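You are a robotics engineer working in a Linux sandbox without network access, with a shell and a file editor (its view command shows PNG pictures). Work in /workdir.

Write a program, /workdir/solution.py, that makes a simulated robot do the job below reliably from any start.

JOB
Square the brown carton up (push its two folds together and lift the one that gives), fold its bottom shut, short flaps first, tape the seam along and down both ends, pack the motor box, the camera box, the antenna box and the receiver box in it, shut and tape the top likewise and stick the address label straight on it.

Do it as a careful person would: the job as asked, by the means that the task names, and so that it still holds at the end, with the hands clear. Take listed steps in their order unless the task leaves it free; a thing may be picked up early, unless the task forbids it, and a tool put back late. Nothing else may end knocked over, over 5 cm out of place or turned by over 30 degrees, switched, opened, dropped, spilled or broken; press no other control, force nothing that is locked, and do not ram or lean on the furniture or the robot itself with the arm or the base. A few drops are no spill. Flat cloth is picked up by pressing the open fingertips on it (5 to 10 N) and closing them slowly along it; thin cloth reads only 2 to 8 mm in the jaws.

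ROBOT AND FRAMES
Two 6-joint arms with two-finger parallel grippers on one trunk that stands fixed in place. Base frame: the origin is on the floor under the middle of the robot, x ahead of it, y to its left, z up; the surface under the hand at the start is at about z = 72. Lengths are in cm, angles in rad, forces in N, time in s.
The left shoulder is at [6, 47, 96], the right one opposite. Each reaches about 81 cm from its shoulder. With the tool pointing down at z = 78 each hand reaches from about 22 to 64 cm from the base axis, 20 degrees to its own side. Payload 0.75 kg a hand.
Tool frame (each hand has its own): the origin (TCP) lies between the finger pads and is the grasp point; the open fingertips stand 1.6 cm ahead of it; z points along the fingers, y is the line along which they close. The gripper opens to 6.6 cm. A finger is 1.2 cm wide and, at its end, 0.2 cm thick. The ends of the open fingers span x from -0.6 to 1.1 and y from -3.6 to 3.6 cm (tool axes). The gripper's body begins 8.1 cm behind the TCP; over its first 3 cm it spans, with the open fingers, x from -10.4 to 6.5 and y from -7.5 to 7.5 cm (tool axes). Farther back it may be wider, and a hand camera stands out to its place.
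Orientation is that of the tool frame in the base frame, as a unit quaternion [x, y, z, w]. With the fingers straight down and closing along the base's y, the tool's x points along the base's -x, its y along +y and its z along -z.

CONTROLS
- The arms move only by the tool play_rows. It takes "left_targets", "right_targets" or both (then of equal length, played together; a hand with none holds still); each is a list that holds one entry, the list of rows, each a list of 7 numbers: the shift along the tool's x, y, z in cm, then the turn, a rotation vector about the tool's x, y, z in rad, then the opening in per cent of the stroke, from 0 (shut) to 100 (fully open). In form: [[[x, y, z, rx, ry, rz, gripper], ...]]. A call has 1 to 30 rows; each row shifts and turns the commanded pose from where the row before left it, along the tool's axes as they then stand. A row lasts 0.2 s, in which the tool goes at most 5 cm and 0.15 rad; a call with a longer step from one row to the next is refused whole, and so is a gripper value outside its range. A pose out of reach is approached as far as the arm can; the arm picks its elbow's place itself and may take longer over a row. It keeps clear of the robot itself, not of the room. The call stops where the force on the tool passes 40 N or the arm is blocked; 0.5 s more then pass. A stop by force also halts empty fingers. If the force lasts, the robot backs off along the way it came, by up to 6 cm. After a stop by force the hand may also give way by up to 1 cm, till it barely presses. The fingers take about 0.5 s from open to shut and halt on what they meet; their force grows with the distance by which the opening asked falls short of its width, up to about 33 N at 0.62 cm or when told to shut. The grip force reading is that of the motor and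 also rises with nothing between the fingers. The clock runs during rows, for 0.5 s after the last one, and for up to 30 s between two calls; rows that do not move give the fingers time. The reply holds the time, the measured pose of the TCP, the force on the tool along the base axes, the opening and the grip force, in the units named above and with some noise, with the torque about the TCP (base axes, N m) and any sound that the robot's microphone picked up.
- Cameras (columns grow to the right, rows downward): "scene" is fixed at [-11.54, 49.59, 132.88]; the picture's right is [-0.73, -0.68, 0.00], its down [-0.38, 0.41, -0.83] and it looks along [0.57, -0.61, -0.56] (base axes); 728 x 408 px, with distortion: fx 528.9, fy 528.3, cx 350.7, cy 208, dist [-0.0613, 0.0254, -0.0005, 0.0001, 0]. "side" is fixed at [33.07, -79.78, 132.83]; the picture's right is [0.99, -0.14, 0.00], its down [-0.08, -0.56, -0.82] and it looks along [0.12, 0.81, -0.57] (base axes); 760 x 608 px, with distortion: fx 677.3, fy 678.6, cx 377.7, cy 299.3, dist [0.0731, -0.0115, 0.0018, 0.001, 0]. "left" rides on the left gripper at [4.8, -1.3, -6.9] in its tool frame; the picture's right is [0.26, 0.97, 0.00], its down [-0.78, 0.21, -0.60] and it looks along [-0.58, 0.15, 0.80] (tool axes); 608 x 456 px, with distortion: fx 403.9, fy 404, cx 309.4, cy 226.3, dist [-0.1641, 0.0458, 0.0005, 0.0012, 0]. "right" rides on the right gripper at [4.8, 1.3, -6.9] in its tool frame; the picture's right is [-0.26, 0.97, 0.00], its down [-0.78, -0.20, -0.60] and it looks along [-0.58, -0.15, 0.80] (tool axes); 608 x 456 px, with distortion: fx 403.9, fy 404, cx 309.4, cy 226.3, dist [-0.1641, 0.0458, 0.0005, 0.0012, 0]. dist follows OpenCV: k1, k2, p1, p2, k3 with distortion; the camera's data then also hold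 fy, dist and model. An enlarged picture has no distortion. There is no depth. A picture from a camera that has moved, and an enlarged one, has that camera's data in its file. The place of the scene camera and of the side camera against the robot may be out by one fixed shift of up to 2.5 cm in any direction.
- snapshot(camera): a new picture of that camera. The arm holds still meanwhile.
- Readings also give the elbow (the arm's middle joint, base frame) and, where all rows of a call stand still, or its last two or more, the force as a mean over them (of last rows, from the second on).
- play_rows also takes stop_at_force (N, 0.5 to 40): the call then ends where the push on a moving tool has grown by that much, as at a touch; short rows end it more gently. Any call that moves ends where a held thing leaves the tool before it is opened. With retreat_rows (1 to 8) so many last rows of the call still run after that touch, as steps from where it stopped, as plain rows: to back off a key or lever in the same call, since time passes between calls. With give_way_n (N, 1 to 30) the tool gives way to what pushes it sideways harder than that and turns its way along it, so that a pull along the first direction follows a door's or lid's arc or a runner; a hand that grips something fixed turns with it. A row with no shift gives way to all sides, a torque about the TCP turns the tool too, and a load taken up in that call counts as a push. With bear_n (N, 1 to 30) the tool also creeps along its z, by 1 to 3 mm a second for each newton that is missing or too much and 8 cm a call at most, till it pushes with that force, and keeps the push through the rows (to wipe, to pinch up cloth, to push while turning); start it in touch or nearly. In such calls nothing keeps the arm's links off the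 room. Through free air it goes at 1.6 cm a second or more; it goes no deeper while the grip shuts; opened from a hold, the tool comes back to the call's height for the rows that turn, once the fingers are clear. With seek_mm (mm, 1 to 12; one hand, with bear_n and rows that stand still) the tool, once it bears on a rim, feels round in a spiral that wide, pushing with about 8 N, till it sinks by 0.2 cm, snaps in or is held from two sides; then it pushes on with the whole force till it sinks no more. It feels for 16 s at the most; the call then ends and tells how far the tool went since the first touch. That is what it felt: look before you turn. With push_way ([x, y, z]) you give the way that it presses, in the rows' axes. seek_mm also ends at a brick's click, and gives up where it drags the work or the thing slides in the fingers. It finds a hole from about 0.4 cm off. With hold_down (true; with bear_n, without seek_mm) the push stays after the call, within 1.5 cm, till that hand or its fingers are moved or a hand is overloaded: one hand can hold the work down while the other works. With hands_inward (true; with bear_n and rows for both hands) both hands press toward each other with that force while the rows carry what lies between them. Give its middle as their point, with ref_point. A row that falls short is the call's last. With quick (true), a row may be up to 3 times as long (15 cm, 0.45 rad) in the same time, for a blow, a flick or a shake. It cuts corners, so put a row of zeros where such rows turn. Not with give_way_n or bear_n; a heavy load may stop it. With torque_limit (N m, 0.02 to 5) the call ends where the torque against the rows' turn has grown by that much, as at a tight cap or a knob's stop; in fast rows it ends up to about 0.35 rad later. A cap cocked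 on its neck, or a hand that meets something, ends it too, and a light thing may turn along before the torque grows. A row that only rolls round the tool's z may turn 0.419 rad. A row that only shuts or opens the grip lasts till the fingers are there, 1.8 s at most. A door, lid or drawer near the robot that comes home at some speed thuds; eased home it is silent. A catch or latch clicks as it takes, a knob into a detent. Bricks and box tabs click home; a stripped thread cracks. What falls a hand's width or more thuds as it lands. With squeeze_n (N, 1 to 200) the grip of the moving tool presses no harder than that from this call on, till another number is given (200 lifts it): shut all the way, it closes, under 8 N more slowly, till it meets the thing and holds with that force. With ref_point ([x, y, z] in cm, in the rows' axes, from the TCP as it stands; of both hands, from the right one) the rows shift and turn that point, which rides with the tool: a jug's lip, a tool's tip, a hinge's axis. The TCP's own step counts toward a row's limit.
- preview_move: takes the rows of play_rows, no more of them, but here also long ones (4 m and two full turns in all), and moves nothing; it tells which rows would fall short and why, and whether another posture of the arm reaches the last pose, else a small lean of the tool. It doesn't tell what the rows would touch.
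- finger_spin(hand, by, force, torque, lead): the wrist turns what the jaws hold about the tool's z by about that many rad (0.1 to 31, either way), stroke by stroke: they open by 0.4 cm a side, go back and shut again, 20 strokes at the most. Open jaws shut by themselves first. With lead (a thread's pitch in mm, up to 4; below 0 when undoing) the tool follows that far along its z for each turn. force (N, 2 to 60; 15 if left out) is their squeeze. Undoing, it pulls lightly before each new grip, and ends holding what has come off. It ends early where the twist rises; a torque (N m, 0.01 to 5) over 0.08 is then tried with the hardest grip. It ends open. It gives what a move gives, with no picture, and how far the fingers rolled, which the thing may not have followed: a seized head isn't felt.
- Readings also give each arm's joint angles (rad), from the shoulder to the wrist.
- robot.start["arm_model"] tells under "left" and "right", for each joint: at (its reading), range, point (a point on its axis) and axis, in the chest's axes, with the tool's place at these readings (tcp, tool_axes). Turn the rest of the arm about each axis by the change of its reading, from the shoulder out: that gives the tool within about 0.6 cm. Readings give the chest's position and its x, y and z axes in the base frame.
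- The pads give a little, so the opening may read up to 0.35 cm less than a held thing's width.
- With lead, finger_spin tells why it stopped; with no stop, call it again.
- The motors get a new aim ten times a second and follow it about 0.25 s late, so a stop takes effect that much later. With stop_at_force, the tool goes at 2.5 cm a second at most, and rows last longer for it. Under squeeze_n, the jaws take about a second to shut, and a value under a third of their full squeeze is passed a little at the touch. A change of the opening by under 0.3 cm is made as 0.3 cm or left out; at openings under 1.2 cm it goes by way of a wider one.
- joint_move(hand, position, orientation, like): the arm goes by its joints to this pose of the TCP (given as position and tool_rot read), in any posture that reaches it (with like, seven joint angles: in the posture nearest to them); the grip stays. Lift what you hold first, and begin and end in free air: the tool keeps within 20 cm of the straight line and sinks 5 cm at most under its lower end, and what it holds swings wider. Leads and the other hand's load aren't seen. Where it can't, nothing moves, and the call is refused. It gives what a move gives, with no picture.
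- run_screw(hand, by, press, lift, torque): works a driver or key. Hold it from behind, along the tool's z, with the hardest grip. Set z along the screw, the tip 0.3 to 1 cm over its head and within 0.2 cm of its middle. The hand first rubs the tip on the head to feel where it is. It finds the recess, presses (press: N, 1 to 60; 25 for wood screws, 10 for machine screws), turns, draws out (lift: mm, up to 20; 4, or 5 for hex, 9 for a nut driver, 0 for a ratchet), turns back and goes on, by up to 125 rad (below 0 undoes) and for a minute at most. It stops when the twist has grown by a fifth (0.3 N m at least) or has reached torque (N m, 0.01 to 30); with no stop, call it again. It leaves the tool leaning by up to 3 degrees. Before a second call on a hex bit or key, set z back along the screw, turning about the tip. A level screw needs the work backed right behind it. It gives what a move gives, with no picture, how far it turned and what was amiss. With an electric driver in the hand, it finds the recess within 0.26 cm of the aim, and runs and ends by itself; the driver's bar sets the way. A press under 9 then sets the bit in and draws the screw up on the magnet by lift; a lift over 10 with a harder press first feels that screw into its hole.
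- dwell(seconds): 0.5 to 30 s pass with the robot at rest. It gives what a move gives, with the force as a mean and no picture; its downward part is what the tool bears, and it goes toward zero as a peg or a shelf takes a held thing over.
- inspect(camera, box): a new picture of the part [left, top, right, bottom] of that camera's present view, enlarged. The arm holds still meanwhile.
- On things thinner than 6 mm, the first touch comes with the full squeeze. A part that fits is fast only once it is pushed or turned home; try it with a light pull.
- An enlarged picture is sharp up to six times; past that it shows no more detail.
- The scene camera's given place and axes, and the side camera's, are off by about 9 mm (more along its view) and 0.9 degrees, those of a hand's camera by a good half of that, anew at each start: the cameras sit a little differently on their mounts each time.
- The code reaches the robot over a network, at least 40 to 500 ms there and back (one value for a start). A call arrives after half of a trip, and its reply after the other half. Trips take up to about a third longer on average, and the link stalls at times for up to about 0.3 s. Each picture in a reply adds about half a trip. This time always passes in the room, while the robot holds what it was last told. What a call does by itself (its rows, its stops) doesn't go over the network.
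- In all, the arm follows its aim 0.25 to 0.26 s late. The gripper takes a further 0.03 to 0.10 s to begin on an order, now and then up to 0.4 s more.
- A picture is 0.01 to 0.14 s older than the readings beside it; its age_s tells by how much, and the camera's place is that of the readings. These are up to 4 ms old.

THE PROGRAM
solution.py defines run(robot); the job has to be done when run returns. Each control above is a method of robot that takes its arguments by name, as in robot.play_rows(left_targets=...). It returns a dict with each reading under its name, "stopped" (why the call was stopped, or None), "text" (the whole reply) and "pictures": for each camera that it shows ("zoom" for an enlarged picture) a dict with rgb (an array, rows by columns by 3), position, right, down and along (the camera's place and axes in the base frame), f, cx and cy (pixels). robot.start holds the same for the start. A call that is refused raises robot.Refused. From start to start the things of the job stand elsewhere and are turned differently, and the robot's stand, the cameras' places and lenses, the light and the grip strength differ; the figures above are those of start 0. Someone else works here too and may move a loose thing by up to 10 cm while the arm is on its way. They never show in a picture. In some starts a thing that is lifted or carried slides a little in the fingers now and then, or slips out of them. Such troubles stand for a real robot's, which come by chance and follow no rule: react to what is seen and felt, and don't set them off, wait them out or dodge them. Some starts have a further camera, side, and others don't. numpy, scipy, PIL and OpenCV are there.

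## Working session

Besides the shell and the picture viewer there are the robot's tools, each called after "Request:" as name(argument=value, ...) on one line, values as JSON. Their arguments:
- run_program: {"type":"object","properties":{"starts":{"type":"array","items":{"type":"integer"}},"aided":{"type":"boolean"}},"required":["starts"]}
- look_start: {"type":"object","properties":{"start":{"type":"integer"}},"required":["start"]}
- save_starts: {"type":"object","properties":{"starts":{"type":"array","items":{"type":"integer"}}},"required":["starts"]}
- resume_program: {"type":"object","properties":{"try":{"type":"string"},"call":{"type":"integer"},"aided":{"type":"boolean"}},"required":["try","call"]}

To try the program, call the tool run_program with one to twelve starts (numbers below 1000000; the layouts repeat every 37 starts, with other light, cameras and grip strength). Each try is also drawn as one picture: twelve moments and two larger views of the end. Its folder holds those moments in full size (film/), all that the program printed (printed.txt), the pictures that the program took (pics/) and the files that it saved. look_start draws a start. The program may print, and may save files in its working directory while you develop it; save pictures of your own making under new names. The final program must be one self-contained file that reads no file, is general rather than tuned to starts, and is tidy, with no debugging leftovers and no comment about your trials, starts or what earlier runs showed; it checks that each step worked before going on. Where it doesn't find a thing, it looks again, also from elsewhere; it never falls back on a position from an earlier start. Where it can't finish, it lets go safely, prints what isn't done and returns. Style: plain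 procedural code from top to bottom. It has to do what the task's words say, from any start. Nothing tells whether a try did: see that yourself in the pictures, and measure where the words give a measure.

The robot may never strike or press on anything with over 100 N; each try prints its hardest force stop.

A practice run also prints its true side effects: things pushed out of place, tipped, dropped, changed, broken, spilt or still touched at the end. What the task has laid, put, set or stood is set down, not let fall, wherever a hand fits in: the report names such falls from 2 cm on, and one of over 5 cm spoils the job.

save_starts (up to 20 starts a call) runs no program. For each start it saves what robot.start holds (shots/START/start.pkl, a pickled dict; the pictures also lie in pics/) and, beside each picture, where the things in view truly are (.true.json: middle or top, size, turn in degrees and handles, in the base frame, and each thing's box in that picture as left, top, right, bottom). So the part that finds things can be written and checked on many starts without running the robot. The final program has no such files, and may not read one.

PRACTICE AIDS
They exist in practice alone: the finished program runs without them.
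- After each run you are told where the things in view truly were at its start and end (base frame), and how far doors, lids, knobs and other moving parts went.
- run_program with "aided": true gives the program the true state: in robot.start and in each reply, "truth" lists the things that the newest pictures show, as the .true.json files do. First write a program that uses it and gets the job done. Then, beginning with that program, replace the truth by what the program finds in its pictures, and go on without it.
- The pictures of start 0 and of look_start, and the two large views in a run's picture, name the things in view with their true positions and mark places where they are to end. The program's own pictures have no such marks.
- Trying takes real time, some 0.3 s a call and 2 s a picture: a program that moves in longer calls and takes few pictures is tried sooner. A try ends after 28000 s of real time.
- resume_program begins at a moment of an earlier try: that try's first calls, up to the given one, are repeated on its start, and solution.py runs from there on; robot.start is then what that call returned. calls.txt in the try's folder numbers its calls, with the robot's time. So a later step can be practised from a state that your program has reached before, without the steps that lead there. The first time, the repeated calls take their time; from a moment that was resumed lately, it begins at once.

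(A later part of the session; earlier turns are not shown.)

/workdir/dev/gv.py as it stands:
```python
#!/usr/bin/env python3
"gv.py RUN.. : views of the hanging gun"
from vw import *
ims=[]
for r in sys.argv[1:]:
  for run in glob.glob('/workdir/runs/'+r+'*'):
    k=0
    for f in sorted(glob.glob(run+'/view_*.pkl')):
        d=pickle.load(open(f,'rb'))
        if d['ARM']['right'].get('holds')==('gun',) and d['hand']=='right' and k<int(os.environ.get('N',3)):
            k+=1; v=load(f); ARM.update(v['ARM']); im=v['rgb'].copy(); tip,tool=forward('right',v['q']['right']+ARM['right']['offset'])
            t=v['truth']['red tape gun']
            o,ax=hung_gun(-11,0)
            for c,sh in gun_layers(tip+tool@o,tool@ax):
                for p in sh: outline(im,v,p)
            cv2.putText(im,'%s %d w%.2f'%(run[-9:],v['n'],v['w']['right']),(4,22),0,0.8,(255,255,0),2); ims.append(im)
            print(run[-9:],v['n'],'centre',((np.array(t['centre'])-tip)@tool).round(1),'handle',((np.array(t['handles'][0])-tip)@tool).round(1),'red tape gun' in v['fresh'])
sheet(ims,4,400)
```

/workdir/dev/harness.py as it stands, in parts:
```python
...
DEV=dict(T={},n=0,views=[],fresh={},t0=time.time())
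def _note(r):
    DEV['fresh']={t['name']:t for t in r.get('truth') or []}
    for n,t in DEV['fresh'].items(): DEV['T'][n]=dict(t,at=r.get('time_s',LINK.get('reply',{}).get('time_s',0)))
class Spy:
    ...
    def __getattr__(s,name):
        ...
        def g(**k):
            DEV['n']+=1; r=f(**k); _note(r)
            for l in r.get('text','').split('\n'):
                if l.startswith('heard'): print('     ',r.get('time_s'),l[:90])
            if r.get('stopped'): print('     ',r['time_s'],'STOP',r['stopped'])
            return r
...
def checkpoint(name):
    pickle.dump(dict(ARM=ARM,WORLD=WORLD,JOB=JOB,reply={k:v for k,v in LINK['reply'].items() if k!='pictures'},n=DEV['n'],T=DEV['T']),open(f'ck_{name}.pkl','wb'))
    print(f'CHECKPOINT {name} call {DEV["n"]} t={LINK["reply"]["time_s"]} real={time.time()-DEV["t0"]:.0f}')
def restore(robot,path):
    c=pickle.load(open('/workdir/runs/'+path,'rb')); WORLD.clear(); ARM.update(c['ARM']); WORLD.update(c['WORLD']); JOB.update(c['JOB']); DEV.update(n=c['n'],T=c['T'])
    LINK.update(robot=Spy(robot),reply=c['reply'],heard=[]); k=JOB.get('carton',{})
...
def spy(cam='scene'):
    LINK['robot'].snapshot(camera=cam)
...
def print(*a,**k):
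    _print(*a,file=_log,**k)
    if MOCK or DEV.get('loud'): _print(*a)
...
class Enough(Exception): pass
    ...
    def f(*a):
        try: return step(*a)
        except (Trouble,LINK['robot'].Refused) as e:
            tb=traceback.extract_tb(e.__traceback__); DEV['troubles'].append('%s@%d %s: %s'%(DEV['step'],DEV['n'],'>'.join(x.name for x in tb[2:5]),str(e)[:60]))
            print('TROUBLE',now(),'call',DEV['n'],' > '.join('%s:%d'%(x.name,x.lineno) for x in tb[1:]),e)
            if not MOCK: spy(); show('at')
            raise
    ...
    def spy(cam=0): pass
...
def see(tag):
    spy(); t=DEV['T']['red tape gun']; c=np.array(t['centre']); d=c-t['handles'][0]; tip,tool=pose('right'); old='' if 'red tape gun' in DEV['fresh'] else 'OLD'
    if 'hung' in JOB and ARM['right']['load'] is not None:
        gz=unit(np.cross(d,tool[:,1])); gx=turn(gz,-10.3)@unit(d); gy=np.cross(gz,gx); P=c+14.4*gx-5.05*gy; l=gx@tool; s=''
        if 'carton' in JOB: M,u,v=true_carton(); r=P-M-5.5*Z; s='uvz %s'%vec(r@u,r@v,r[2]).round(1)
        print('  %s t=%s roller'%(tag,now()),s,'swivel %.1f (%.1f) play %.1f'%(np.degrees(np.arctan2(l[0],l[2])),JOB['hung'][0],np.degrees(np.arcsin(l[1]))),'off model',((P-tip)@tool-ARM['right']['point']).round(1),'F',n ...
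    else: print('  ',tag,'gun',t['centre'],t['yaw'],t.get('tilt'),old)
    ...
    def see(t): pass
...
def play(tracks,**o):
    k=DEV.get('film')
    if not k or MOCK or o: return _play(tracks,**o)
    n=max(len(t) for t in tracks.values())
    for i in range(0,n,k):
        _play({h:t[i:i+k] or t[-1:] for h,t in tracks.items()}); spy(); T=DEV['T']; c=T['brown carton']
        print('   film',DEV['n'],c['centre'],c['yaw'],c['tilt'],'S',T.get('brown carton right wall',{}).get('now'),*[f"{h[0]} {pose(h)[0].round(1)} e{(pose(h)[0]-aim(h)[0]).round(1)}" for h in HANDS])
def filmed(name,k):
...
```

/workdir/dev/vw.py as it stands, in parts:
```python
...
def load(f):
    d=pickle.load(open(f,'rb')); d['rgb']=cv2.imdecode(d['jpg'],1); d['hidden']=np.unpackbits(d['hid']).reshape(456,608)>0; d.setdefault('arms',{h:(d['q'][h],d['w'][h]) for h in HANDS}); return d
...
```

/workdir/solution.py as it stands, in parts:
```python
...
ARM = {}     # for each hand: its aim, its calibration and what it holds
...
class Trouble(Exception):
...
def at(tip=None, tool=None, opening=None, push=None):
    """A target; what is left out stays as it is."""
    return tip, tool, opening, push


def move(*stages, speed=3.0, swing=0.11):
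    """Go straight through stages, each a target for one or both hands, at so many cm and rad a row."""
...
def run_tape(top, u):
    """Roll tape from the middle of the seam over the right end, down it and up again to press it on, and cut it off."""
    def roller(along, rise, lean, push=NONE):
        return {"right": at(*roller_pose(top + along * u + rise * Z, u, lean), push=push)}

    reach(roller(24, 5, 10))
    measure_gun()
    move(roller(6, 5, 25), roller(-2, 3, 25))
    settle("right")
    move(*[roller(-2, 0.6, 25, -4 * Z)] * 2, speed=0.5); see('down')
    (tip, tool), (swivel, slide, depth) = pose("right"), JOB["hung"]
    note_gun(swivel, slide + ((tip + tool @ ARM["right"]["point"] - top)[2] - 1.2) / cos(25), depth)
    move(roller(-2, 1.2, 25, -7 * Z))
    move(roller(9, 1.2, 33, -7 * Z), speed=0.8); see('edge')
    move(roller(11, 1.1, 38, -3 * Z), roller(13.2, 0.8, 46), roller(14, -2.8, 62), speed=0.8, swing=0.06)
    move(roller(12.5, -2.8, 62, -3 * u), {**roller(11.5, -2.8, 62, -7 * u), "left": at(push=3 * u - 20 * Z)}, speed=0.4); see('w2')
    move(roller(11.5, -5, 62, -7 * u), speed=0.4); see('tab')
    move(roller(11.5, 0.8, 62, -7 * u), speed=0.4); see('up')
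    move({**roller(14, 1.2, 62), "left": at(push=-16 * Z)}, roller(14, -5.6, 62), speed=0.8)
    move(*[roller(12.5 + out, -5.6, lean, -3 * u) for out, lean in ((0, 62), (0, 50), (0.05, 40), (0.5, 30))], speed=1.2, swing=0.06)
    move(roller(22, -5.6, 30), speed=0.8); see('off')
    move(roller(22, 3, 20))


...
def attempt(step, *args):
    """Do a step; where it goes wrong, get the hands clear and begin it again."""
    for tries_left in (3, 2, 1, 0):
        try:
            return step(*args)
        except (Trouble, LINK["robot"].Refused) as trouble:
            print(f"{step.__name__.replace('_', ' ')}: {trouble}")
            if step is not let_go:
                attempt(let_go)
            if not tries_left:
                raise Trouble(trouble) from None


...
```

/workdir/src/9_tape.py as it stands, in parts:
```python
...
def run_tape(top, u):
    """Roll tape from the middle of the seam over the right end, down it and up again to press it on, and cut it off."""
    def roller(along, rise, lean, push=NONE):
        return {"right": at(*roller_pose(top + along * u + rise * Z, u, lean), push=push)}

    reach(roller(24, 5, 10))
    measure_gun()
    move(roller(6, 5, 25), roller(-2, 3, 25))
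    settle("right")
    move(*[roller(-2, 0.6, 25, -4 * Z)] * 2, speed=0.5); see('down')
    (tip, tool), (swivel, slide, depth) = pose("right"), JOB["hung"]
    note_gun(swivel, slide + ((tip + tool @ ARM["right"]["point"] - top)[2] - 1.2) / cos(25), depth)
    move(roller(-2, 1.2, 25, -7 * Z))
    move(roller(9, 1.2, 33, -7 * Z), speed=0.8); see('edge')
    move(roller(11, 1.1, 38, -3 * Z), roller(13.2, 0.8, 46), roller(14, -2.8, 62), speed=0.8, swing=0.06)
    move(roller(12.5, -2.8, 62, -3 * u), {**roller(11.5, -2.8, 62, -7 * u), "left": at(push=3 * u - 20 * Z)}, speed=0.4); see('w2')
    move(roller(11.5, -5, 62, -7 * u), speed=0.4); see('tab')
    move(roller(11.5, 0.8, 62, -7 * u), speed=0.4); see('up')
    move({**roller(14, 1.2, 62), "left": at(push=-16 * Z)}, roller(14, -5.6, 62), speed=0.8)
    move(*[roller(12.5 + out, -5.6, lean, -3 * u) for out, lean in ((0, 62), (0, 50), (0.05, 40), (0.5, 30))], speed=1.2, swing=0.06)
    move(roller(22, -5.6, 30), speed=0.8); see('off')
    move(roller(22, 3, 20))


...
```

```bash
cd /workdir; python3 - <<'P'
import re
s=open('dev/harness.py').read()
s=s.replace("""spy(); T=DEV['T']; c=T['brown carton']
""","""T=DEV['T']
        if ARM['right']['holds']==('gun',): see('f%d'%DEV['n']); continue
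        spy(); c=T['brown carton']
""")
s=s.replace("""            DEV['n']+=1; r=f(**k); _note(r)
""","""            DEV['n']+=1; t0=time.time(); r=f(**k); _note(r)
            if time.time()-t0>60:
                print('SLOW call',DEV['n'],name,'%.0f s'%(time.time()-t0)); DEV['slow']=DEV.get('slow',0)+time.time()-t0; DEV['troubles'].append('slow@%d'%DEV['n'])
                if DEV['slow']>400: raise SystemExit('SLOW')
""")
open('dev/harness.py','w').write(s)
P
FILM="run_tape:3" dev/r 117_start3/ck_tape_half2.pkl turn_over1; sed -i 's/for tries_left in (3, 2, 1, 0):/for tries_left in (0,):/' solution.py; cd dev; N=7 python3 gv.py 117_start1
```

```text
12:59:17Traceback (most recent call last):
  File "/workdir/dev/gv.py", line 13, in <module>
    o,ax=hung_gun(-11,0)
         ~~~~~~~~^^^^^^^
TypeError: hung_gun() missing 1 required positional argument: 'depth'
```

View /workdir/v/a.jpg

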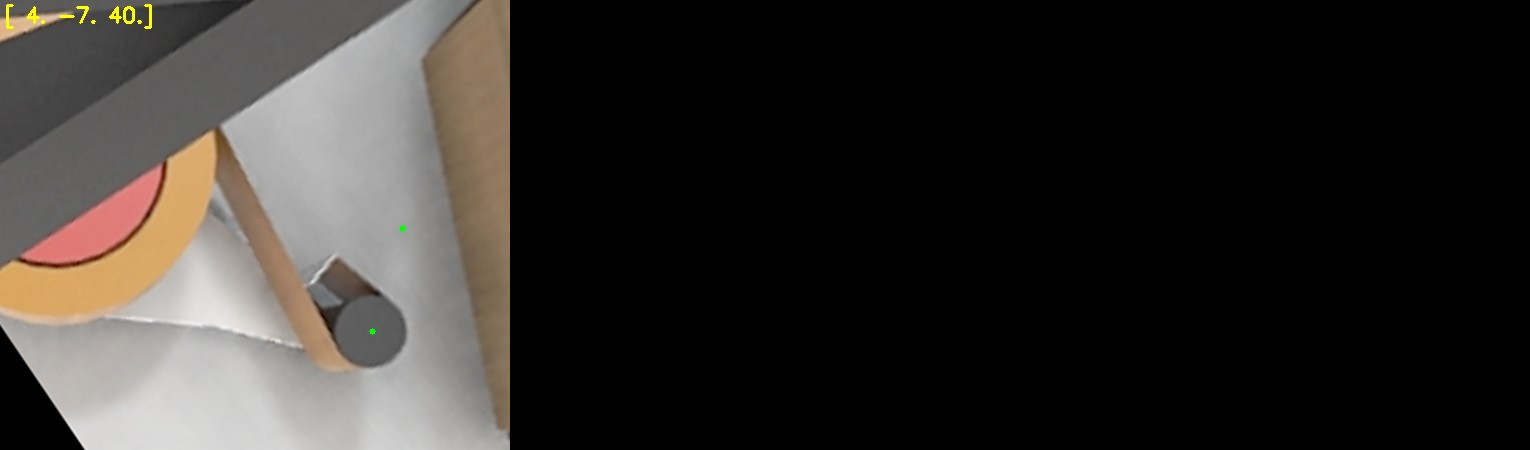

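Request:
resume_program(try="117_start3", call=230, aided=true)

```text
start 3: the program ran to its end; ended at 568 s after 93 calls; force stops 0; side effects: ct gun is still touched; ct motor is still touched; ct camera is still touched; ct antenna is still touched; ct receiver is still touched; picture: runs/120_start3/film.png
truly, at the start (base frame, cm): brown carton middle [35.5, -13.5, 72.2], turned -95.0 degrees; motor box middle [30.8, 10.7, 74.0], turned 15.0 degrees; brown carton inside top [31.1, -13.1, 79.8], turned -95.0 degrees; camera box middle [51.9, 1.7, 73.8], turned -99.0 degrees; antenna box middle [41.3, 14.1, 73.4], turned 163.0 degrees; receiver box middle [42.1, 3.7, 73.2], turned 32.0 degrees; address label middle [53.4, 19.4, 79.5], turned -91.0 degrees; label feeder middle [57.2, 19.3, 75.7], turned -91.0 degrees; brown carton left wall middle [35.8, -10.0, 72.8], turned to 2.0 degrees (shut 90.0, open 0.0); brown carton left bottom flap middle [27.4, -9.2, 72.8], turned to 0.0 degrees (shut 90.0, open 0.0); brown carton front bottom flap middle [26.7, -12.7, 72.2], turned to 0.0 degrees (shut 90.0, open 0.0); brown carton back wall middle [34.2, -28.4, 73.1], turned to 178.0 degrees (shut 90.0, open 0.0); brown carton back bottom flap middle [25.4, -27.6, 73.1], turned to 0.0 degrees (shut 90.0, open 0.0); brown carton left top flap middle [44.3, -10.7, 72.8], turned to 0.0 degrees (shut 90.0, open 0.0); brown carton front top flap middle [44.4, -14.2, 72.2], turned to 0.0 degrees (shut 90.0, open 0.0); brown carton back top flap middle [43.1, -29.2, 73.1], turned to 0.0 degrees (shut 90.0, open 0.0)
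truly, at the end (base frame, cm): brown carton middle [46.0, -9.8, 84.6], turned 85.0 degrees; motor box middle [13.7, 4.6, 85.3], turned 0.0 degrees; brown carton inside top [38.4, -9.1, 89.1], turned 85.0 degrees; camera box middle [14.0, -4.6, 85.1], turned 1.0 degrees; antenna box middle [3.7, 4.6, 84.7], turned -179.0 degrees; receiver box middle [3.7, -5.0, 84.5], turned 1.0 degrees; address label middle [53.4, 19.4, 79.5], turned -91.0 degrees; brown carton right bottom flap middle [39.0, -1.6, 88.9], turned to 96.5 degrees (shut 90.0, open 0.0); brown carton right wall middle [39.4, 2.2, 84.6], turned to 88.8 degrees (shut 90.0, open 0.0); brown carton back bottom flap middle [34.6, -8.5, 89.7], turned to 90.6 degrees (shut 90.0, open 0.0); brown carton front bottom flap middle [42.2, -9.5, 89.7], turned to 90.5 degrees (shut 90.0, open 0.0); brown carton back wall middle [30.8, -8.2, 84.6], turned to 91.2 degrees (shut 90.0, open 0.0); brown carton left bottom flap middle [37.8, -16.3, 89.1], turned to 93.5 degrees (shut 90.0, open 0.0); brown carton right top flap middle [39.4, 2.2, 76.2], turned to -0.0 degrees (shut 90.0, open 0.0); brown carton front top flap middle [46.0, -9.8, 75.8], turned to 0.9 degrees (shut 90.0, open 0.0); brown carton back top flap middle [30.9, -8.2, 75.8], turned to 2.0 degrees (shut 90.0, open 0.0)
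truly, parts that move: brown carton left wall turns from 90 (shut) to 0 (open) degrees: 2 at the start, 2 to 135 on the way, 88.6 at the end; brown carton left bottom flap turns from 90 (shut) to 0 (open) degrees: 0 at the start, 0 to 172 on the way, 93.5 at the end; brown carton front bottom flap turns from 90 (shut) to 0 (open) degrees: 0 at the start, 0 to 90.5 on the way, 90.5 at the end; brown carton back wall turns from 90 (shut) to 0 (open) degrees: 178 at the start, 45 to 178 on the way, 91.2 at the end; brown carton back bottom flap turns from 90 (shut) to 0 (open) degrees: 0 at the start, 0 to 90.7 on the way, 90.6 at the end; brown carton left top flap turns from 90 (shut) to 0 (open) degrees: 0 at the start, 0 to 0 on the way, 0 at the end; brown carton front top flap turns from 90 (shut) to 0 (open) degrees: 0 at the start, 0 to 4.2 on the way, 0.9 at the end; brown carton back top flap turns from 90 (shut) to 0 (open) degrees: 0 at the start, -3.5 to 2.1 on the way, 2 at the end
END tape_half2 t 567.5 calls 323 real 505 
 tape_half2@319 g>run_tape>move: stopped in row 1 (right hand): the held thing left the tool;
```

```bash
cd /workdir; W=220 dev/lg 120 "hung" | grep -v "^[0-9.]* heard: rip$" | head -60
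```

```text
hung [-0.43 0.03 0.93 0.95]
f282 t=537.5 roller uvz [12.7 -0.9 4.4] swivel -1.7 (-0.4) play 0.5 off model [-0.3 0.7 0.6] F [-1. -1. -0.] w 2.18 grip 21.6 
f284 t=538.9 roller uvz [ 3.4 -0.5 3.4] swivel -1.7 (-0.4) play 0.1 off model [-0.3 0.4 0.6] F [-10. -7. -12.] w 2.18 grip 21.4 
f286 t=540.1 roller uvz [-1.9 -0.5 2. ] swivel -1.6 (-0.4) play -0.0 off model [-0.2 0.3 0.7] F [-10. -8. -12.] w 2.18 grip 21.1 
f289 t=542.3 roller uvz [-2.7 -0.6 0.7] swivel -1.6 (-0.4) play -0.1 off model [-0.1 0.3 0.7] F [7. 6. 2.] w 2.18 grip 21.3 
f291 t=543.8 roller uvz [-2.7 -0.4 0.7] swivel -1.5 (-0.4) play -0.4 off model [-0. 0.2 0.6] F [10. 7. 12.] w 2.18 grip 22.1 
down t=543.8 roller uvz [-2.7 -0.4 0.7] swivel -1.5 (-0.4) play -0.4 off model [-0. 0.2 0.6] F [10. 7. 12.] w 2.18 grip 22.1 
f294 t=545.2 roller uvz [-2.7 -0.4 0.7] swivel -1.4 (-0.4) play 0.4 off model [0. 0.6 0.7] F [-8. -6. -4.] w 2.18 grip 21.1 
f296 t=546.6 roller uvz [-1.5 -0.4 0.7] swivel -1.4 (-0.4) play 2.3 off model [-0.1 1.3 0.9] F [10. 9. 10.] w 2.2 grip 21.6 
f298 t=548.0 roller uvz [ 0.6 -0.5 0.6] swivel -1.3 (-0.4) play 2.0 off model [-0.1 1.2 0.9] F [10. 7. 10.] w 2.2 grip 21.9 
f300 t=549.5 roller uvz [ 2.4 -0.5 0.7] swivel -1.0 (-0.4) play 2.3 off model [0. 1.3 0.8] F [10. 6. 9.] w 2.2 grip 21.9 
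f302 t=550.8 roller uvz [ 4.2 -0.4 0.7] swivel -0.8 (-0.4) play 2.4 off model [0.1 1.3 0.9] F [10. 6. 8.] w 2.2 grip 22.0 
f304 t=552.2 roller uvz [ 6.1 -0.4 0.7] swivel -0.8 (-0.4) play 3.0 off model [-0. 1.5 0.9] F [9. 4. 6.] w 2.2 grip 21.7 
f306 t=553.7 roller uvz [ 8.2 -0.4 0.7] swivel -1.2 (-0.4) play 3.1 off model [-0.2 1.5 0.9] F [10. 3. 6.] w 2.2 grip 21.9 
edge t=553.7 roller uvz [ 8.2 -0.4 0.7] swivel -1.2 (-0.4) play 3.1 off model [-0.2 1.5 0.9] F [10. 3. 6.] w 2.2 grip 21.9 
f309 t=555.2 roller uvz [ 9.3 -0.8 0.7] swivel -0.7 (-0.4) play 2.8 off model [0. 1.5 0.8] F [11. 3. 5.] w 2.2 grip 21.2 
f311 t=556.6 roller uvz [10.5 -0.5 0.7] swivel -1.0 (-0.4) play 1.6 off model [-0.1 0.9 0.8] F [11. 2. 2.] w 2.2 grip 21.7 
f313 t=558.0 roller uvz [12.4 -0.7 -0.2] swivel -1.4 (-0.4) play -1.3 off model [-0.3 -0.2 0.6] F [13. 1. -1.] w 2.18 grip 21.2 
f315 t=559.4 roller uvz [12.8 -0.7 0.3] swivel -0.8 (-0.4) play -1.0 off model [-0.1 -0.2 0.7] F [ 1. 1. -0.] w 2.18 grip 22.0 
f317 t=560.8 roller uvz [14.2 -0.7 -5.5] swivel -1.3 (-0.4) play -11.0 off model [-0.3 -4.8 2.7] F [0. 1. 0.] w 2.18 grip 21.0 
562.0 heard: snap, thud
562.0 STOP stopped in row 1 (right hand): the held thing left the tool; the commanded pose is now the measured one
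TROUBLE 562.0 call 319 tape_half:1736 > g:2207 > run_tape:1705 > move:414 > play:2199 > play:376 stopped in row 1 (right hand): the held thing left the tool; the commanded pose is now the measured one
tape half: stopped in row 1 (right hand): the held thing left the tool; the commanded pose is now the measured one
carton [46.0, -9.8, 84.6] 85.0 90 Bb=90.6 Fb=90.5 Lb=93.5 Rb=96.5
Stopped, because stopped in row 1 (right hand): the held thing left the tool; the commanded pose is now the measured one. Not done: taping the bottom, packing the boxes, shutting the top, taping the top, sticking the lab
CHECKPOINT end call 323 t=567.5 real=505
```

```bash
cd /workdir; dev/r 117_start3/ck_tape_half2.pkl turn_over1; python3 - <<'P'
s=open('solution.py').read()
s=s.replace("for tries_left in (3, 2, 1, 0):","for tries_left in (0,):")
s=s.replace("""    move(roller(6, 5, 25), roller(-2, 3, 25))
""","""    for lean in (30, 46, 55, 62, 62, 68, 25): move(roller(22, 5, lean), speed=0.8, swing=0.06); see('lean%d'%lean)
    move(roller(6, 5, 25), roller(-2, 3, 25))
""")
s=s.replace("""    move(roller(-2, 1.2, 25, -7 * Z))
""","""    for k in range(4): move(roller(-2, 3 + k * 0.3, 25), speed=0.3); see('hover')
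    move(roller(-2, 1.2, 25, -7 * Z), speed=0.5)
""")
s=s.replace("""roller(14, -2.8, 62), speed=0.8, swing=0.06)
""","""roller(14, -2.8, 62), speed=0.8, swing=0.06); see('over')
""")
open('solution.py','w').write(s)
P
sed -i 's/o,ax=hung_gun(-11,0)/o,ax=hung_gun(*v["job"]["hung"])/' dev/gv.py; cd dev; N=7 python3 gv.py 117_start1
```

```text
13:09:56
17_start1 220 centre [-0.   2.2  7.9] handle [ 1.6  0.6 -1.3] True
17_start1 251 centre [-0.2  2.2  8.1] handle [ 1.2  0.6 -1.2] True
17_start1 327 centre [-0.2  2.2  8. ] handle [ 0.9  0.6 -1.3] True
17_start1 539 centre [0.  2.2 7.9] handle [ 1.4  0.5 -1.4] True
17_start1 571 centre [-0.1  2.2  8. ] handle [ 1.3  0.6 -1.2] True
17_start1 602 centre [-0.4  2.2  8.2] handle [ 0.8  0.5 -1.1] True
17_start1 693 centre [-0.5  2.2  8.1] handle [ 0.9  0.5 -1.2] True
```

View /workdir/v/a.jpg

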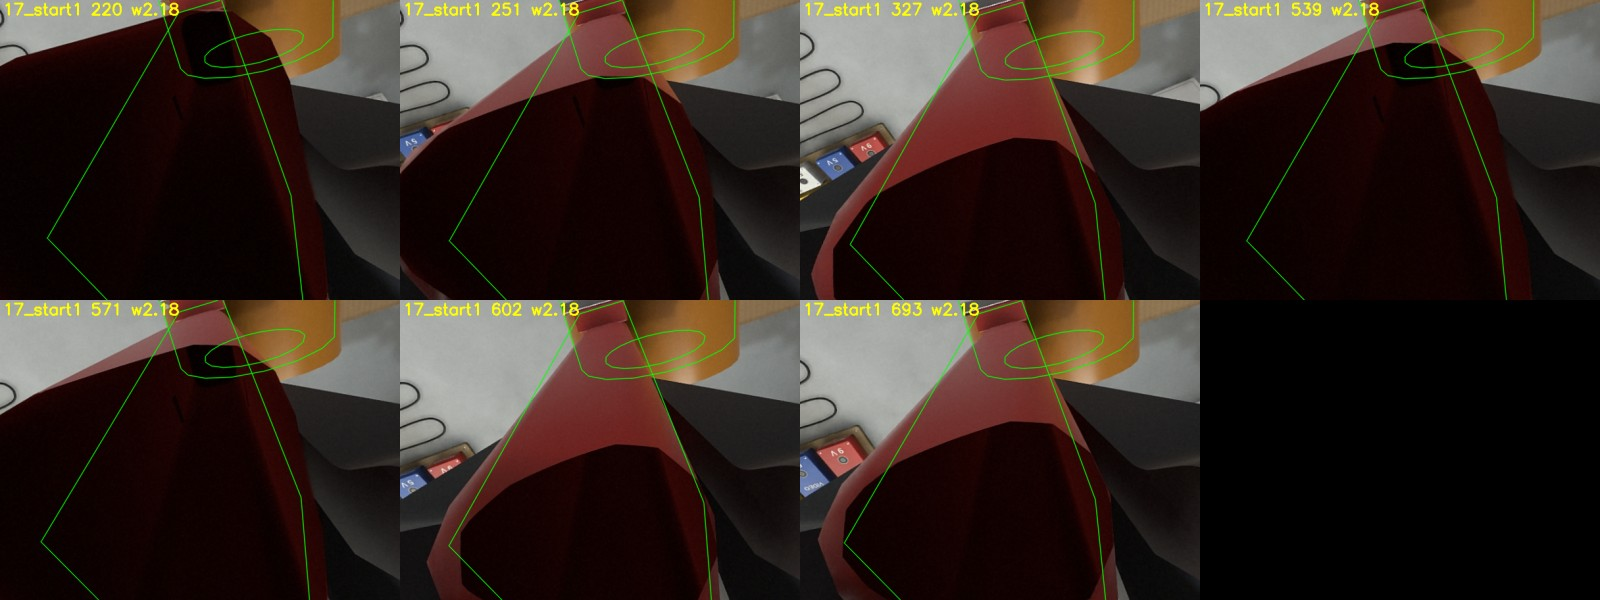

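Request:
resume_program(try="117_start3", call=230, aided=true)

```text
start 3: the program ran to its end; ended at 634 s after 111 calls; force stops 0; side effects: ct motor is still touched; ct camera is still touched; ct antenna is still touched; ct receiver is still touched; picture: runs/121_start3/film.png
truly, at the start (base frame, cm): brown carton middle [35.5, -13.5, 72.2], turned -95.0 degrees; motor box middle [30.8, 10.7, 74.0], turned 15.0 degrees; brown carton inside top [31.1, -13.1, 79.8], turned -95.0 degrees; camera box middle [51.9, 1.7, 73.8], turned -99.0 degrees; antenna box middle [41.3, 14.1, 73.4], turned 163.0 degrees; receiver box middle [42.1, 3.7, 73.2], turned 32.0 degrees; address label middle [53.4, 19.4, 79.5], turned -91.0 degrees; label feeder middle [57.2, 19.3, 75.7], turned -91.0 degrees; brown carton left wall middle [35.8, -10.0, 72.8], turned to 2.0 degrees (shut 90.0, open 0.0); brown carton left bottom flap middle [27.4, -9.2, 72.8], turned to 0.0 degrees (shut 90.0, open 0.0); brown carton front bottom flap middle [26.7, -12.7, 72.2], turned to 0.0 degrees (shut 90.0, open 0.0); brown carton back wall middle [34.2, -28.4, 73.1], turned to 178.0 degrees (shut 90.0, open 0.0); brown carton back bottom flap middle [25.4, -27.6, 73.1], turned to 0.0 degrees (shut 90.0, open 0.0); brown carton left top flap middle [44.3, -10.7, 72.8], turned to 0.0 degrees (shut 90.0, open 0.0); brown carton front top flap middle [44.4, -14.2, 72.2], turned to 0.0 degrees (shut 90.0, open 0.0); brown carton back top flap middle [43.1, -29.2, 73.1], turned to 0.0 degrees (shut 90.0, open 0.0)
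truly, at the end (base frame, cm): brown carton middle [45.5, -8.9, 84.6], turned 89.0 degrees; motor box middle [13.7, 4.6, 85.3], turned 0.0 degrees; brown carton inside top [37.8, -8.8, 89.1], turned 89.0 degrees; camera box middle [14.0, -4.6, 85.1], turned 1.0 degrees; antenna box middle [3.7, 4.6, 84.7], turned -179.0 degrees; receiver box middle [3.7, -5.0, 84.5], turned 1.0 degrees; address label middle [53.4, 19.4, 79.5], turned -91.0 degrees; brown carton left bottom flap middle [37.7, -16.2, 89.0], turned to 95.1 degrees (shut 90.0, open 0.0); brown carton left wall middle [37.6, -20.0, 84.6], turned to 90.1 degrees (shut 90.0, open 0.0); brown carton front bottom flap middle [41.6, -8.9, 89.7], turned to 90.4 degrees (shut 90.0, open 0.0); brown carton back bottom flap middle [33.9, -8.8, 89.7], turned to 90.6 degrees (shut 90.0, open 0.0); brown carton back wall middle [30.1, -8.8, 84.6], turned to 89.9 degrees (shut 90.0, open 0.0); brown carton left top flap middle [37.6, -20.0, 76.2], turned to 0.0 degrees (shut 90.0, open 0.0); brown carton right bottom flap middle [37.9, -1.5, 89.0], turned to 94.6 degrees (shut 90.0, open 0.0); red tape gun middle [42.3, -53.7, 74.9], turned 19.0 degrees; brown carton front top flap middle [45.3, -8.9, 75.8], turned to 2.0 degrees (shut 90.0, open 0.0)
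truly, parts that move: brown carton left wall turns from 90 (shut) to 0 (open) degrees: 2 at the start, 2 to 90.1 on the way, 90.1 at the end; brown carton left bottom flap turns from 90 (shut) to 0 (open) degrees: 0 at the start, 0 to 95.4 on the way, 95.1 at the end; brown carton front bottom flap turns from 90 (shut) to 0 (open) degrees: 0 at the start, 0 to 90.5 on the way, 90.4 at the end; brown carton back wall turns from 90 (shut) to 0 (open) degrees: 178 at the start, 89.9 to 178 on the way, 89.9 at the end; brown carton back bottom flap turns from 90 (shut) to 0 (open) degrees: 0 at the start, 0 to 90.6 on the way, 90.6 at the end; brown carton left top flap turns from 90 (shut) to 0 (open) degrees: 0 at the start, 0 to 0 on the way, 0 at the end; brown carton front top flap turns from 90 (shut) to 0 (open) degrees: 0 at the start, 0 to 5 on the way, 2 at the end; brown carton back top flap turns from 90 (shut) to 0 (open) degrees: 0 at the start, -3.1 to 1.4 on the way, -0.9 at the end
END tape_half2 t 633.6 calls 341 real 217
```

```bash
cd /workdir; W=220 dev/lg 121 "hung" | grep -v "^[0-9.]* heard: rip$" | head -60
```

```text
hung [1.62 0.19 0.73 0.93]
lean30 t=558.0 roller uvz [22.3 -0.9 4.8] swivel 0.7 (1.6) play -0.1 off model [-0.4 0.3 -0.1] F [12. -2. 4.] w 2.18 grip 21.9 
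lean46 t=560.6 roller uvz [22.3 -1. 4.7] swivel 0.4 (1.6) play -0.3 off model [-0.6 0. -0.1] F [ 0. 1. -2.] w 2.18 grip 21.7 
lean55 t=562.4 roller uvz [22.4 -1. 4.4] swivel 0.9 (1.6) play -0.3 off model [-0.4 -0. 0. ] F [ 0. -0. -2.] w 2.18 grip 21.6 
lean62 t=564.0 roller uvz [22.5 -0.9 4.3] swivel 0.4 (1.6) play -0.3 off model [-0.6 -0.1 -0. ] F [ 1. 2. -2.] w 2.18 grip 21.4 
lean62 t=565.0 roller uvz [22.5 -0.9 4.3] swivel 0.3 (1.6) play -0.6 off model [-0.6 -0.2 -0.1] F [-0. 2. -2.] w 2.18 grip 21.6 
lean68 t=566.6 roller uvz [22.4 -1.2 4.2] swivel 0.7 (1.6) play -0.7 off model [-0.5 -0.2 -0.1] F [ 0. 2. -1.] w 2.18 grip 21.9 
lean25 t=571.8 roller uvz [22.8 -0.7 4.9] swivel 0.4 (1.6) play -1.0 off model [-0.5 -0. -0.2] F [-10. -1. -13.] w 2.18 grip 21.2 
down t=578.0 roller uvz [-1.5 -0.3 0.7] swivel 0.7 (1.6) play -1.1 off model [-0.1 -0.1 -0. ] F [10. 8. 11.] w 2.18 grip 21.8 
hover t=580.4 roller uvz [-1.7 -0.3 2.6] swivel 0.7 (1.6) play -1.1 off model [-0. -0.1 0.6] F [-11. -9. -14.] w 2.18 grip 21.6 
hover t=581.5 roller uvz [-1.7 -0.6 2.9] swivel 1.2 (1.6) play -1.1 off model [ 0. -0.1 0.6] F [-12. -10. -15.] w 2.18 grip 22.0 
hover t=582.5 roller uvz [-1.7 -0.3 3.3] swivel 0.5 (1.6) play -1.1 off model [-0.2 -0.1 0.5] F [-12. -9. -15.] w 2.18 grip 21.9 
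hover t=583.5 roller uvz [-1.7 -0.4 3.5] swivel 0.5 (1.6) play -1.0 off model [-0.1 -0. 0.6] F [-12. -8. -15.] w 2.18 grip 21.5 
589.8 heard: rip, rip, rip
edge t=589.8 roller uvz [ 9.2 -0.5 0.6] swivel 1.7 (1.6) play 1.4 off model [0.2 0.9 0.7] F [10. 4. 6.] w 2.2 grip 21.7 
over t=595.5 roller uvz [13.9 -1.1 -3.5] swivel 2.3 (1.6) play -0.9 off model [ 0.3 -0.3 0.6] F [-1. 2. -1.] w 2.18 grip 22.1 
w2 t=597.8 roller uvz [12.4 -0.2 -4.4] swivel 1.8 (1.6) play -7.1 off model [ 0.1 -2.8 0.1] F [ 9. -12. -6.] w 2.33 grip 21.8 
tab t=599.8 roller uvz [12.4 -0. -6.6] swivel 2.0 (1.6) play -7.0 off model [ 0.2 -2.8 0.2] F [-0. -9. 2.] w 2.35 grip 21.6 
603.6 heard: rip, rip
up t=603.6 roller uvz [12.3 -0.5 -1.1] swivel 2.2 (1.6) play -7.5 off model [ 0.3 -3.1 0.1] F [ 4. -7. -11.] w 2.44 grip 22.7 
610.3 heard: snap
off t=613.3 roller uvz [23.6 -0.6 -7.1] swivel 1.6 (1.6) play -6.6 off model [ 0.1 -2.4 0.7] F [ 3. -0. -4.] w 2.31 grip 21.3 
contrast [0.67 0.68]
contrast [0.65 0.66]
contrast [0.6 0.61]
contrast [0.35 0.36]
contrast [0.32 0.33]
carton [45.5, -8.9, 84.6] 89.0 90 Bb=90.6 Fb=90.4 Lb=95.1 Rb=94.6
CHECKPOINT turn_over1 call 341 t=633.6 real=217
```

```bash
cd /workdir; cat src/5_boxes.py src/9a_pack.py; python3 - <<'P'
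import cv2,glob,numpy as np,os
def last(run,pat='scene',k=-1):
    fs=sorted(glob.glob('runs/%s/pics/*_%s.png'%(run,pat)),key=lambda f:int(os.path.basename(f).split('_')[0])); return cv2.imread(fs[k])
ims=[cv2.imread(sorted(glob.glob('runs/%s/film/*.png'%r))[-1]) for r in('120_start3','107_start3')]
ims.append(last('121_start3','scene',-12))
fs=[f for f in sorted(glob.glob('runs/115_start6/view_*.pkl')) if int(f[-8:-4])>391][:4]
import pickle
for f in fs[2:3]: ims.append(cv2.imdecode(pickle.load(open(f,'rb'))['jpg'],1)[...,::-1])
ims=[cv2.resize(i,(760,430)) for i in ims]
cv2.imwrite('v/a.jpg',np.vstack([np.hstack(ims[:2]),np.hstack(ims[2:4])]))
P
```

```text
# ---------------------------------------------------------------- the boxes

PARKING = {"antenna box": (3.5, 4.8), "receiver box": (3.5, -4.8), "motor box": (13.5, 4.8), "camera box": (13.5, -4.8)}


def locate_box(name, hands):
    middle = JOB[name][0]
    hand = min(hands, key=lambda hand: norm(middle - shoulder(hand)) + 5 * SIDE[hand])
    return locate(name, lambda views, radius: find_box(name, views, middle, radius), [hand], middle + 2 * Z, 30)


def box_pose(place, tip, tool):
    """A pose given in the axes of a box that stands at a place (middle of its foot, yaw), put in the base frame."""
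    middle, yaw = place
    return middle + turn(Z, yaw) @ tip, turn(Z, yaw) @ tool


def best_grasp(name, place):
    """The roomiest way to take a box from the table: (merit, hand, tip, tool, opening), in the axes of the box."""
    size = vec(*BOXES[name][1])
    options = []
    for across, skew, roll, tilt, slide, spare in itertools.product(
            (X, -X, Y, -Y), (0, -18, 18), (0, -13, 13), (0, -20, 20, -35, 35, -48, 48), (0, -1, 1), (2.4, 1.3)):
        closing, along = turn(Z, skew) @ across, np.cross(across, Z)
        wide = abs(across @ size) / cos(skew) / cos(roll) + 2 * abs(sin(skew))
        if wide < 5.8:
            tool = turn(along, roll) @ frame(np.cross(closing, Z) * sin(tilt) - Z * cos(tilt), closing)
            opening = min(wide + spare, OPEN)
            tip = (Z * max(size[2] - 2.2, 0.95, 0.8 + opening / 2 * abs(sin(roll)))
                   + along * (slide * (abs(along @ size) / 2 - 1.4) + along @ tool[:, 2]))
            awkward = 0.01 * abs(tilt) + 0.25 * abs(slide) + 0.02 * abs(skew) + 0.04 * abs(roll)
            options.append((0.5 * (opening - wide) - awkward, tip, tool, opening))
    best = (-9.0, None, None, None, None)
    for (merit, tip, tool, opening), hand in itertools.product(sorted(options, key=lambda option: -option[0]), HANDS):
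        if merit + 1.5 > best[0]:
            clear = clearance(hand, [above(*box_pose(place, tip, tool), rise) for rise in (0, 3, 6)], opening, (name, "carton"))
            if clear > 0.15:
                merit += min(clear, 1.5) - 0.1 * (box_pose(place, tip, tool)[1][:, 0] @ vec(1, 0, 1) > 0)
                best = max(best, (merit, hand, tip, tool, opening), key=lambda option: option[0])
    return best


def best_push(name):
    """The push that brings a box to the best place for a grasp: (merit there, hand, tool, from, to)."""
    (middle, yaw), size = JOB[name], vec(*BOXES[name][1])
    points = middle + skin(size * (-0.5, -0.5, 0), size * (0.5, 0.5, 1)) @ turn(Z, yaw).T
    best = (-9.0, None, None, None, None)
    for way in map(heading, range(0, 360, 30)):
        if middle[0] + 6 * way[0] < min(middle[0], 38) or min(gap(points + k * way, (name, "table", "carton")) for k in (2, 4, 6)) < 0.8:
            continue
        rim = (size[:2] / 2 / (np.abs(way @ turn(Z, yaw))[:2] + 1e-6)).min()
        pushes = []
        for hand, tilt, azimuth, roll in itertools.product(HANDS, (10, 25, 38, 48), (-50, -25, 0, 25, 50), (0, 90, -90)):
            lean = bearing(middle - shoulder(hand)) + azimuth
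            tool = frame(heading(lean) * sin(tilt) - Z * cos(tilt), heading(lean + 90 + roll))
            start = middle + Z - (rim + 1.5 + max(0, -way @ tool[:, 2]) * 1.5 * size[2]) * way
            poses = [above(start, tool, rise) for rise in (0, 3, 6)] + [(start + 4 * way, tool), (start + 7.5 * way, tool)]
            clear = clearance(hand, poses, 0, (name, "carton"))
            if clear > 0.8 and clearance(hand, poses[:2], 0, ("carton",)) > 0.3:
                pushes.append((min(clear, 2) - 0.02 * tilt, hand, tool, start, start + 7.5 * way))
        if pushes:
            merit = best_grasp(name, (middle + 5 * way, yaw))[0] - 0.5 * (gap(points + 5 * way, set(WORLD) - {"carton"}) < 0.5)
            best = max(best, (merit, *max(pushes, key=lambda push: push[0])[1:]), key=lambda option: option[0])
    return best


def reach_alone(hand, tip, tool, opening):
    travel({hand: (inverse(hand, tip, tool), opening), OTHER[hand]: (REST, OPEN)})


def push_box(hand, tool, start, end):
    reach_alone(hand, *above(start, tool, 6), 0)
    go(hand, *above(start, tool, 1.5))
    settle(hand)
    move({hand: at(start)}, {hand: at(end)}, speed=1.2)
    move({hand: at(end + unit(start - end))}, {hand: at(*above(end + unit(start - end), tool, 6))})


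def take_box(name, views, hand, tip, tool, opening):
    """Take a box by a grasp given in its axes and lift it clear."""
    size, (middle, yaw) = vec(*BOXES[name][1]), JOB[name]
    reach_alone(hand, *above(*box_pose(JOB[name], tip, tool), 6), opening)
    if not find_box(name, views + [picture(hand)], middle, 3) or norm(JOB[name][0] - middle) > 1.2:
        raise Trouble(f"the {name} is no longer where it was")
    JOB[name] = JOB[name][0], yaw + wrap(JOB[name][1] - yaw, 90 if size[0] == size[1] else 180)
    grasp = box_pose(JOB[name], tip, tool)
    go(hand, *above(*grasp, 3))
    settle(hand)
    go(hand, *grasp, speed=1.2)
    grip(hand, 0, 4)
    check_hold(hand, name)
    ARM[hand].update(load=(skin(size * (-0.5, -0.5, 0), size * (0.5, 0.5, 1)) - tip) @ tool, holds=(name, tip, tool, opening))
    WORLD.pop(name, None)
    go(hand, *above(*grasp, 6), speed=1.5)
    check_hold(hand, name)


def check_hold(hand, name):
    if width(hand) < 1.5:
        raise Trouble(f"the {hand} hand does not hold the {name}")


def put_on_deck(hand):
    """Set the box that a hand holds on its place on the robot's deck."""
    name, tip, tool, opening = ARM[hand]["holds"]
    size, options = vec(*BOXES[name][1]), []
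    for yaw in range(0, 360, 90):
        place = vec(*PARKING[name], DECK), yaw
        poses = [above(*box_pose(place, tip, tool), rise) for rise in (0, 6)]
        if clearance(hand, poses, opening, ("deck",)) > 0.5:
            askew = 9 * (yaw % 180 > 0 and size[0] > size[1])
            options.append((effort(inverse(hand, *poses[1]), ARM[hand]["q"]) + 3 * max(0, poses[1][1][0, 2]) + askew, yaw))
    if not options:
        raise Trouble(f"there is no room for the {name} on the deck")
    place = vec(*PARKING[name], DECK), min(options)[1]
    tip, tool = box_pose(place, tip, tool)
    reach({hand: at(tip + 6 * Z, tool)})
    go(hand, tip + 1.5 * Z)
    go(hand, tip - 0.1 * Z, speed=0.7)
    check_hold(hand, name)
    release(hand, opening)
    JOB[name], WORLD[name] = place, placed(*place[0], place[1], [(Z * size[2] / 2, size)])
    go(hand, *above(tip, tool, 6))


def park_box(name):
    """Put a box on the robot's deck, out of the carton's way and in reach of the right hand."""
    for pushes in range(4):
        views = locate_box(name, HANDS)
        if JOB[name][0][2] == DECK:
            return
        merit, hand, tip, tool, opening = best_grasp(name, JOB[name])
        better, *push = best_push(name) if merit < 1.6 and pushes < 3 else (merit,)
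        if better < merit + 0.4:
            break
        push_box(*push)
    if hand is None:
        raise Trouble(f"no hand can get at the {name}")
    take_box(name, views, hand, tip, tool, opening)
    put_on_deck(hand)


# ---------------------------------------------------------------- packing

PACKING = {"motor box": (2.2, -3.5), "camera box": (2.3, 3.4), "antenna box": (-5.7, -3.4), "receiver box": (-4.9, 2.6)}
FLOOR = TABLE + 0.8


def pack_box(name):
    """Set a box down in its corner of the carton; the hand leans toward the middle, where there is room for it."""
    middle, u = centre_carton(*FLAPS)
    if max(JOB["carton"]["near"], JOB["carton"]["far"]) > -18:
        bend_long_flaps(middle + 5.5 * Z, u, -72)
        middle, u = centre_carton(*FLAPS)
    (along, across), size, v = PACKING[name], vec(*BOXES[name][1]), np.cross(Z, u)
    views = locate_box(name, ["right"])
    grasps = [(Z * max(size[2] - 1.8, 0.9) - (abs(along) - np.clip(abs(along), 2.5, 3.3)) * end * X, frame(-Z, -end * Y)) for end in (1, -1)]
    opening = min(size[1] + 2.2, OPEN)

    def merit(grasp):
        poses = [above(*box_pose(JOB[name], *grasp), rise) for rise in (0, 6)]
        clear = min(clearance("right", poses, opening, (name, "deck")), 1)
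        return clear if clear < 0 else clear + min(ease("right", inverse("right", *poses[0])), 0.5) - 0.1 * poses[0][1][0, 0]

    tip, tool = max(grasps, key=merit)
    take_box(name, views, "right", tip, tool, opening)
    axes = turn(u, 12.5 * np.sign(across)) @ turn(Z, bearing(along * tool[0, 0] * u))
    foot = vec(*middle[:2], FLOOR + 0.11 * size[1]) + along * u + across * v
    tip, tool = foot + axes @ tip, axes @ tool
    reach({"right": at(tip + 21 * Z, tool)})
    go("right", tip + 12 * Z)
    settle("right")
    go("right", tip + 2 * Z, speed=1.5)
    go("right", tip - 0.2 * Z, speed=0.6)
    check_hold("right", name)
    if (pose("right")[0] - tip)[2] > 1:
        go("right", tip + 21 * Z, speed=2)
        raise Trouble(f"something is in the way of the {name}")
    release("right", size[1] + 1)
    JOB[name] = foot, bearing(u)
    go("right", tip + 8 * Z, speed=2)
    total, count = agreement([picture("right")], [(BOXES[name][0], [corners(block(foot + size[2] / 2 * Z, turn(Z, bearing(u)), size))])])
    go("right", tip + 19 * Z)
    print('   in carton', total / (count + 1), count)
    if total <= -0.6 * count:
        raise Trouble(f"the {name} is not to be seen in the carton")
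```

View /workdir/v/a.jpg

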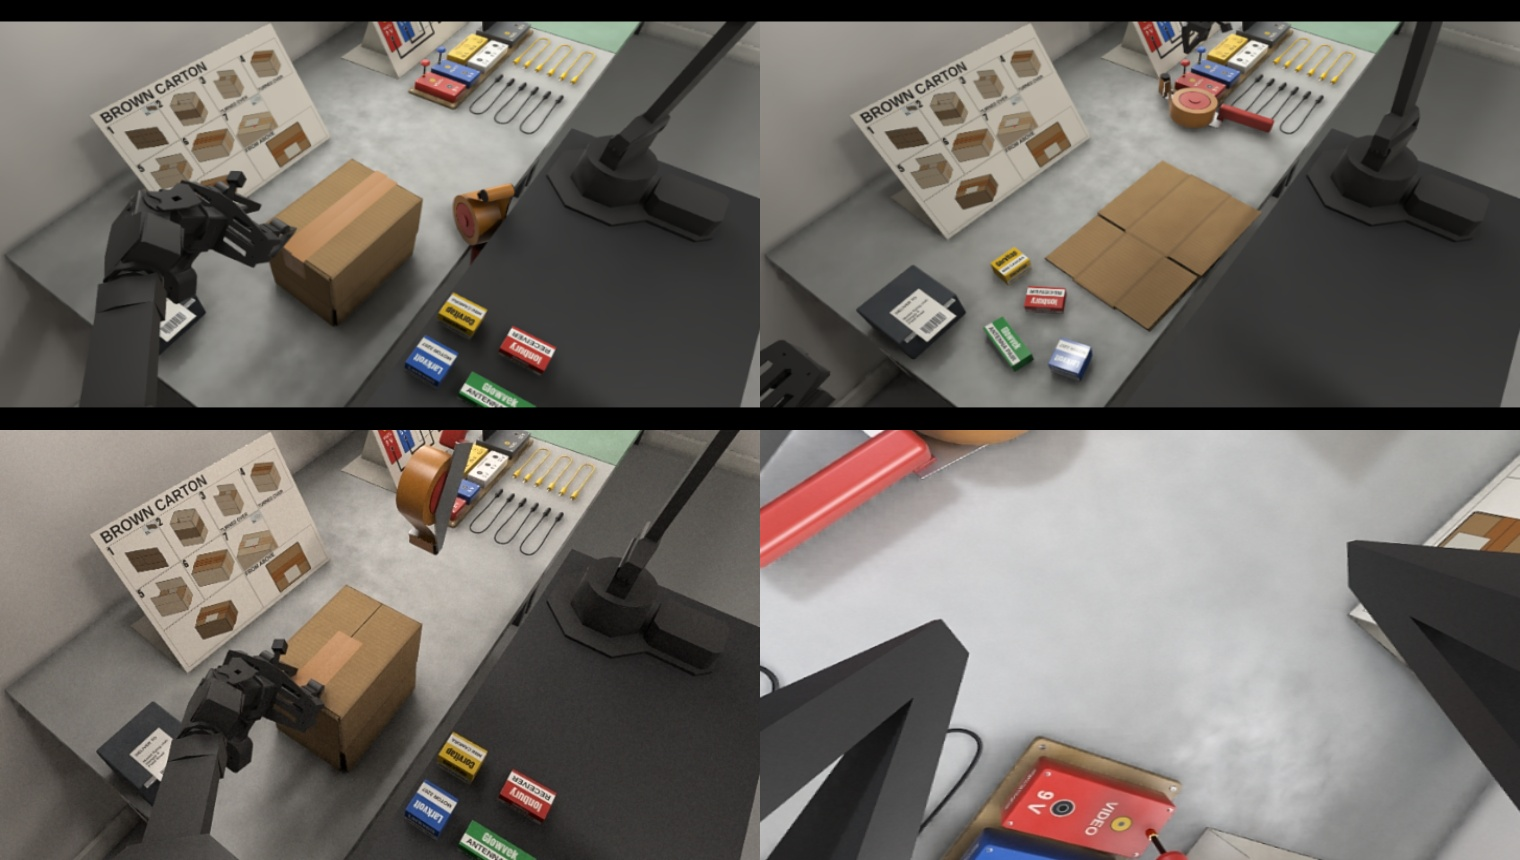

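```bash
cd /workdir; python3 - <<'P'
s=open('src/9_tape.py').read()
a=s.index("    move(roller(9, 1.2, 33, -7 * Z), speed=0.8); see('edge')")
b=s.index("    move(*[roller(12.5 + out")
s=s[:a]+"""    move(roller(9, 1.2, 33, -7 * Z), speed=0.8); see('edge')
    move(roller(10.8, 1, 42, -6 * Z), roller(11, 0.6, 62, -4 * Z), speed=0.8, swing=0.06); see('leant')
    move(roller(13.6, 0, 62, -2 * Z), roller(13.2, -1.8, 62), speed=0.8); see('over')
    move(roller(12.5, -2.8, 62, -3 * u), {**roller(11.5, -2.8, 62, -7 * u), "left": at(push=3 * u - 20 * Z)}, speed=0.4); see('w2')
    move(roller(11.5, -5, 62, -7 * u), speed=0.4); see('tab')
    move(roller(11.5, 0.8, 62, -7 * u), speed=0.4); see('up')
    move({**roller(12, -5.6, 62, -4 * u), "left": at(push=-16 * Z)}, speed=0.6); see('again')
"""+s[b:]
open('src/9_tape.py','w').write(s)
P
dev/r 117_start3/ck_tape_half2.pkl turn_over1; sed -i 's/for tries_left in (3, 2, 1, 0):/for tries_left in (0,):/' solution.py; grep -h -o "grip [0-9.]*" runs/117_start*/log.txt | sort | uniq -c | sort -rn | head -3; for r in runs/11[0-7]_start*; do echo -n "$(basename $r) $(grep -m1 -o 'grip [0-9.]*' $r/log.txt); "; done
```

```text
13:15:48
      6 grip 24.1
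      5 grip 33.3
      4 grip 32.7
110_start3 ; 110_start4 grip 29.3; 110_start6 grip 24.7; 110_start7 ; 110_start8 grip 32.2; 110_start9 ; 111_start6 grip 24.7; 112_start7 ; 113_start9 ; 114_start4 ; 115_start6 grip 24.5; 116_start6 grip 24.3; 117_start1 grip 32.8; 117_start2 ; 117_start3 grip 21.4; 117_start5 grip 22.9; 117_start7 ; 117_start9 grip 29.8; 
```

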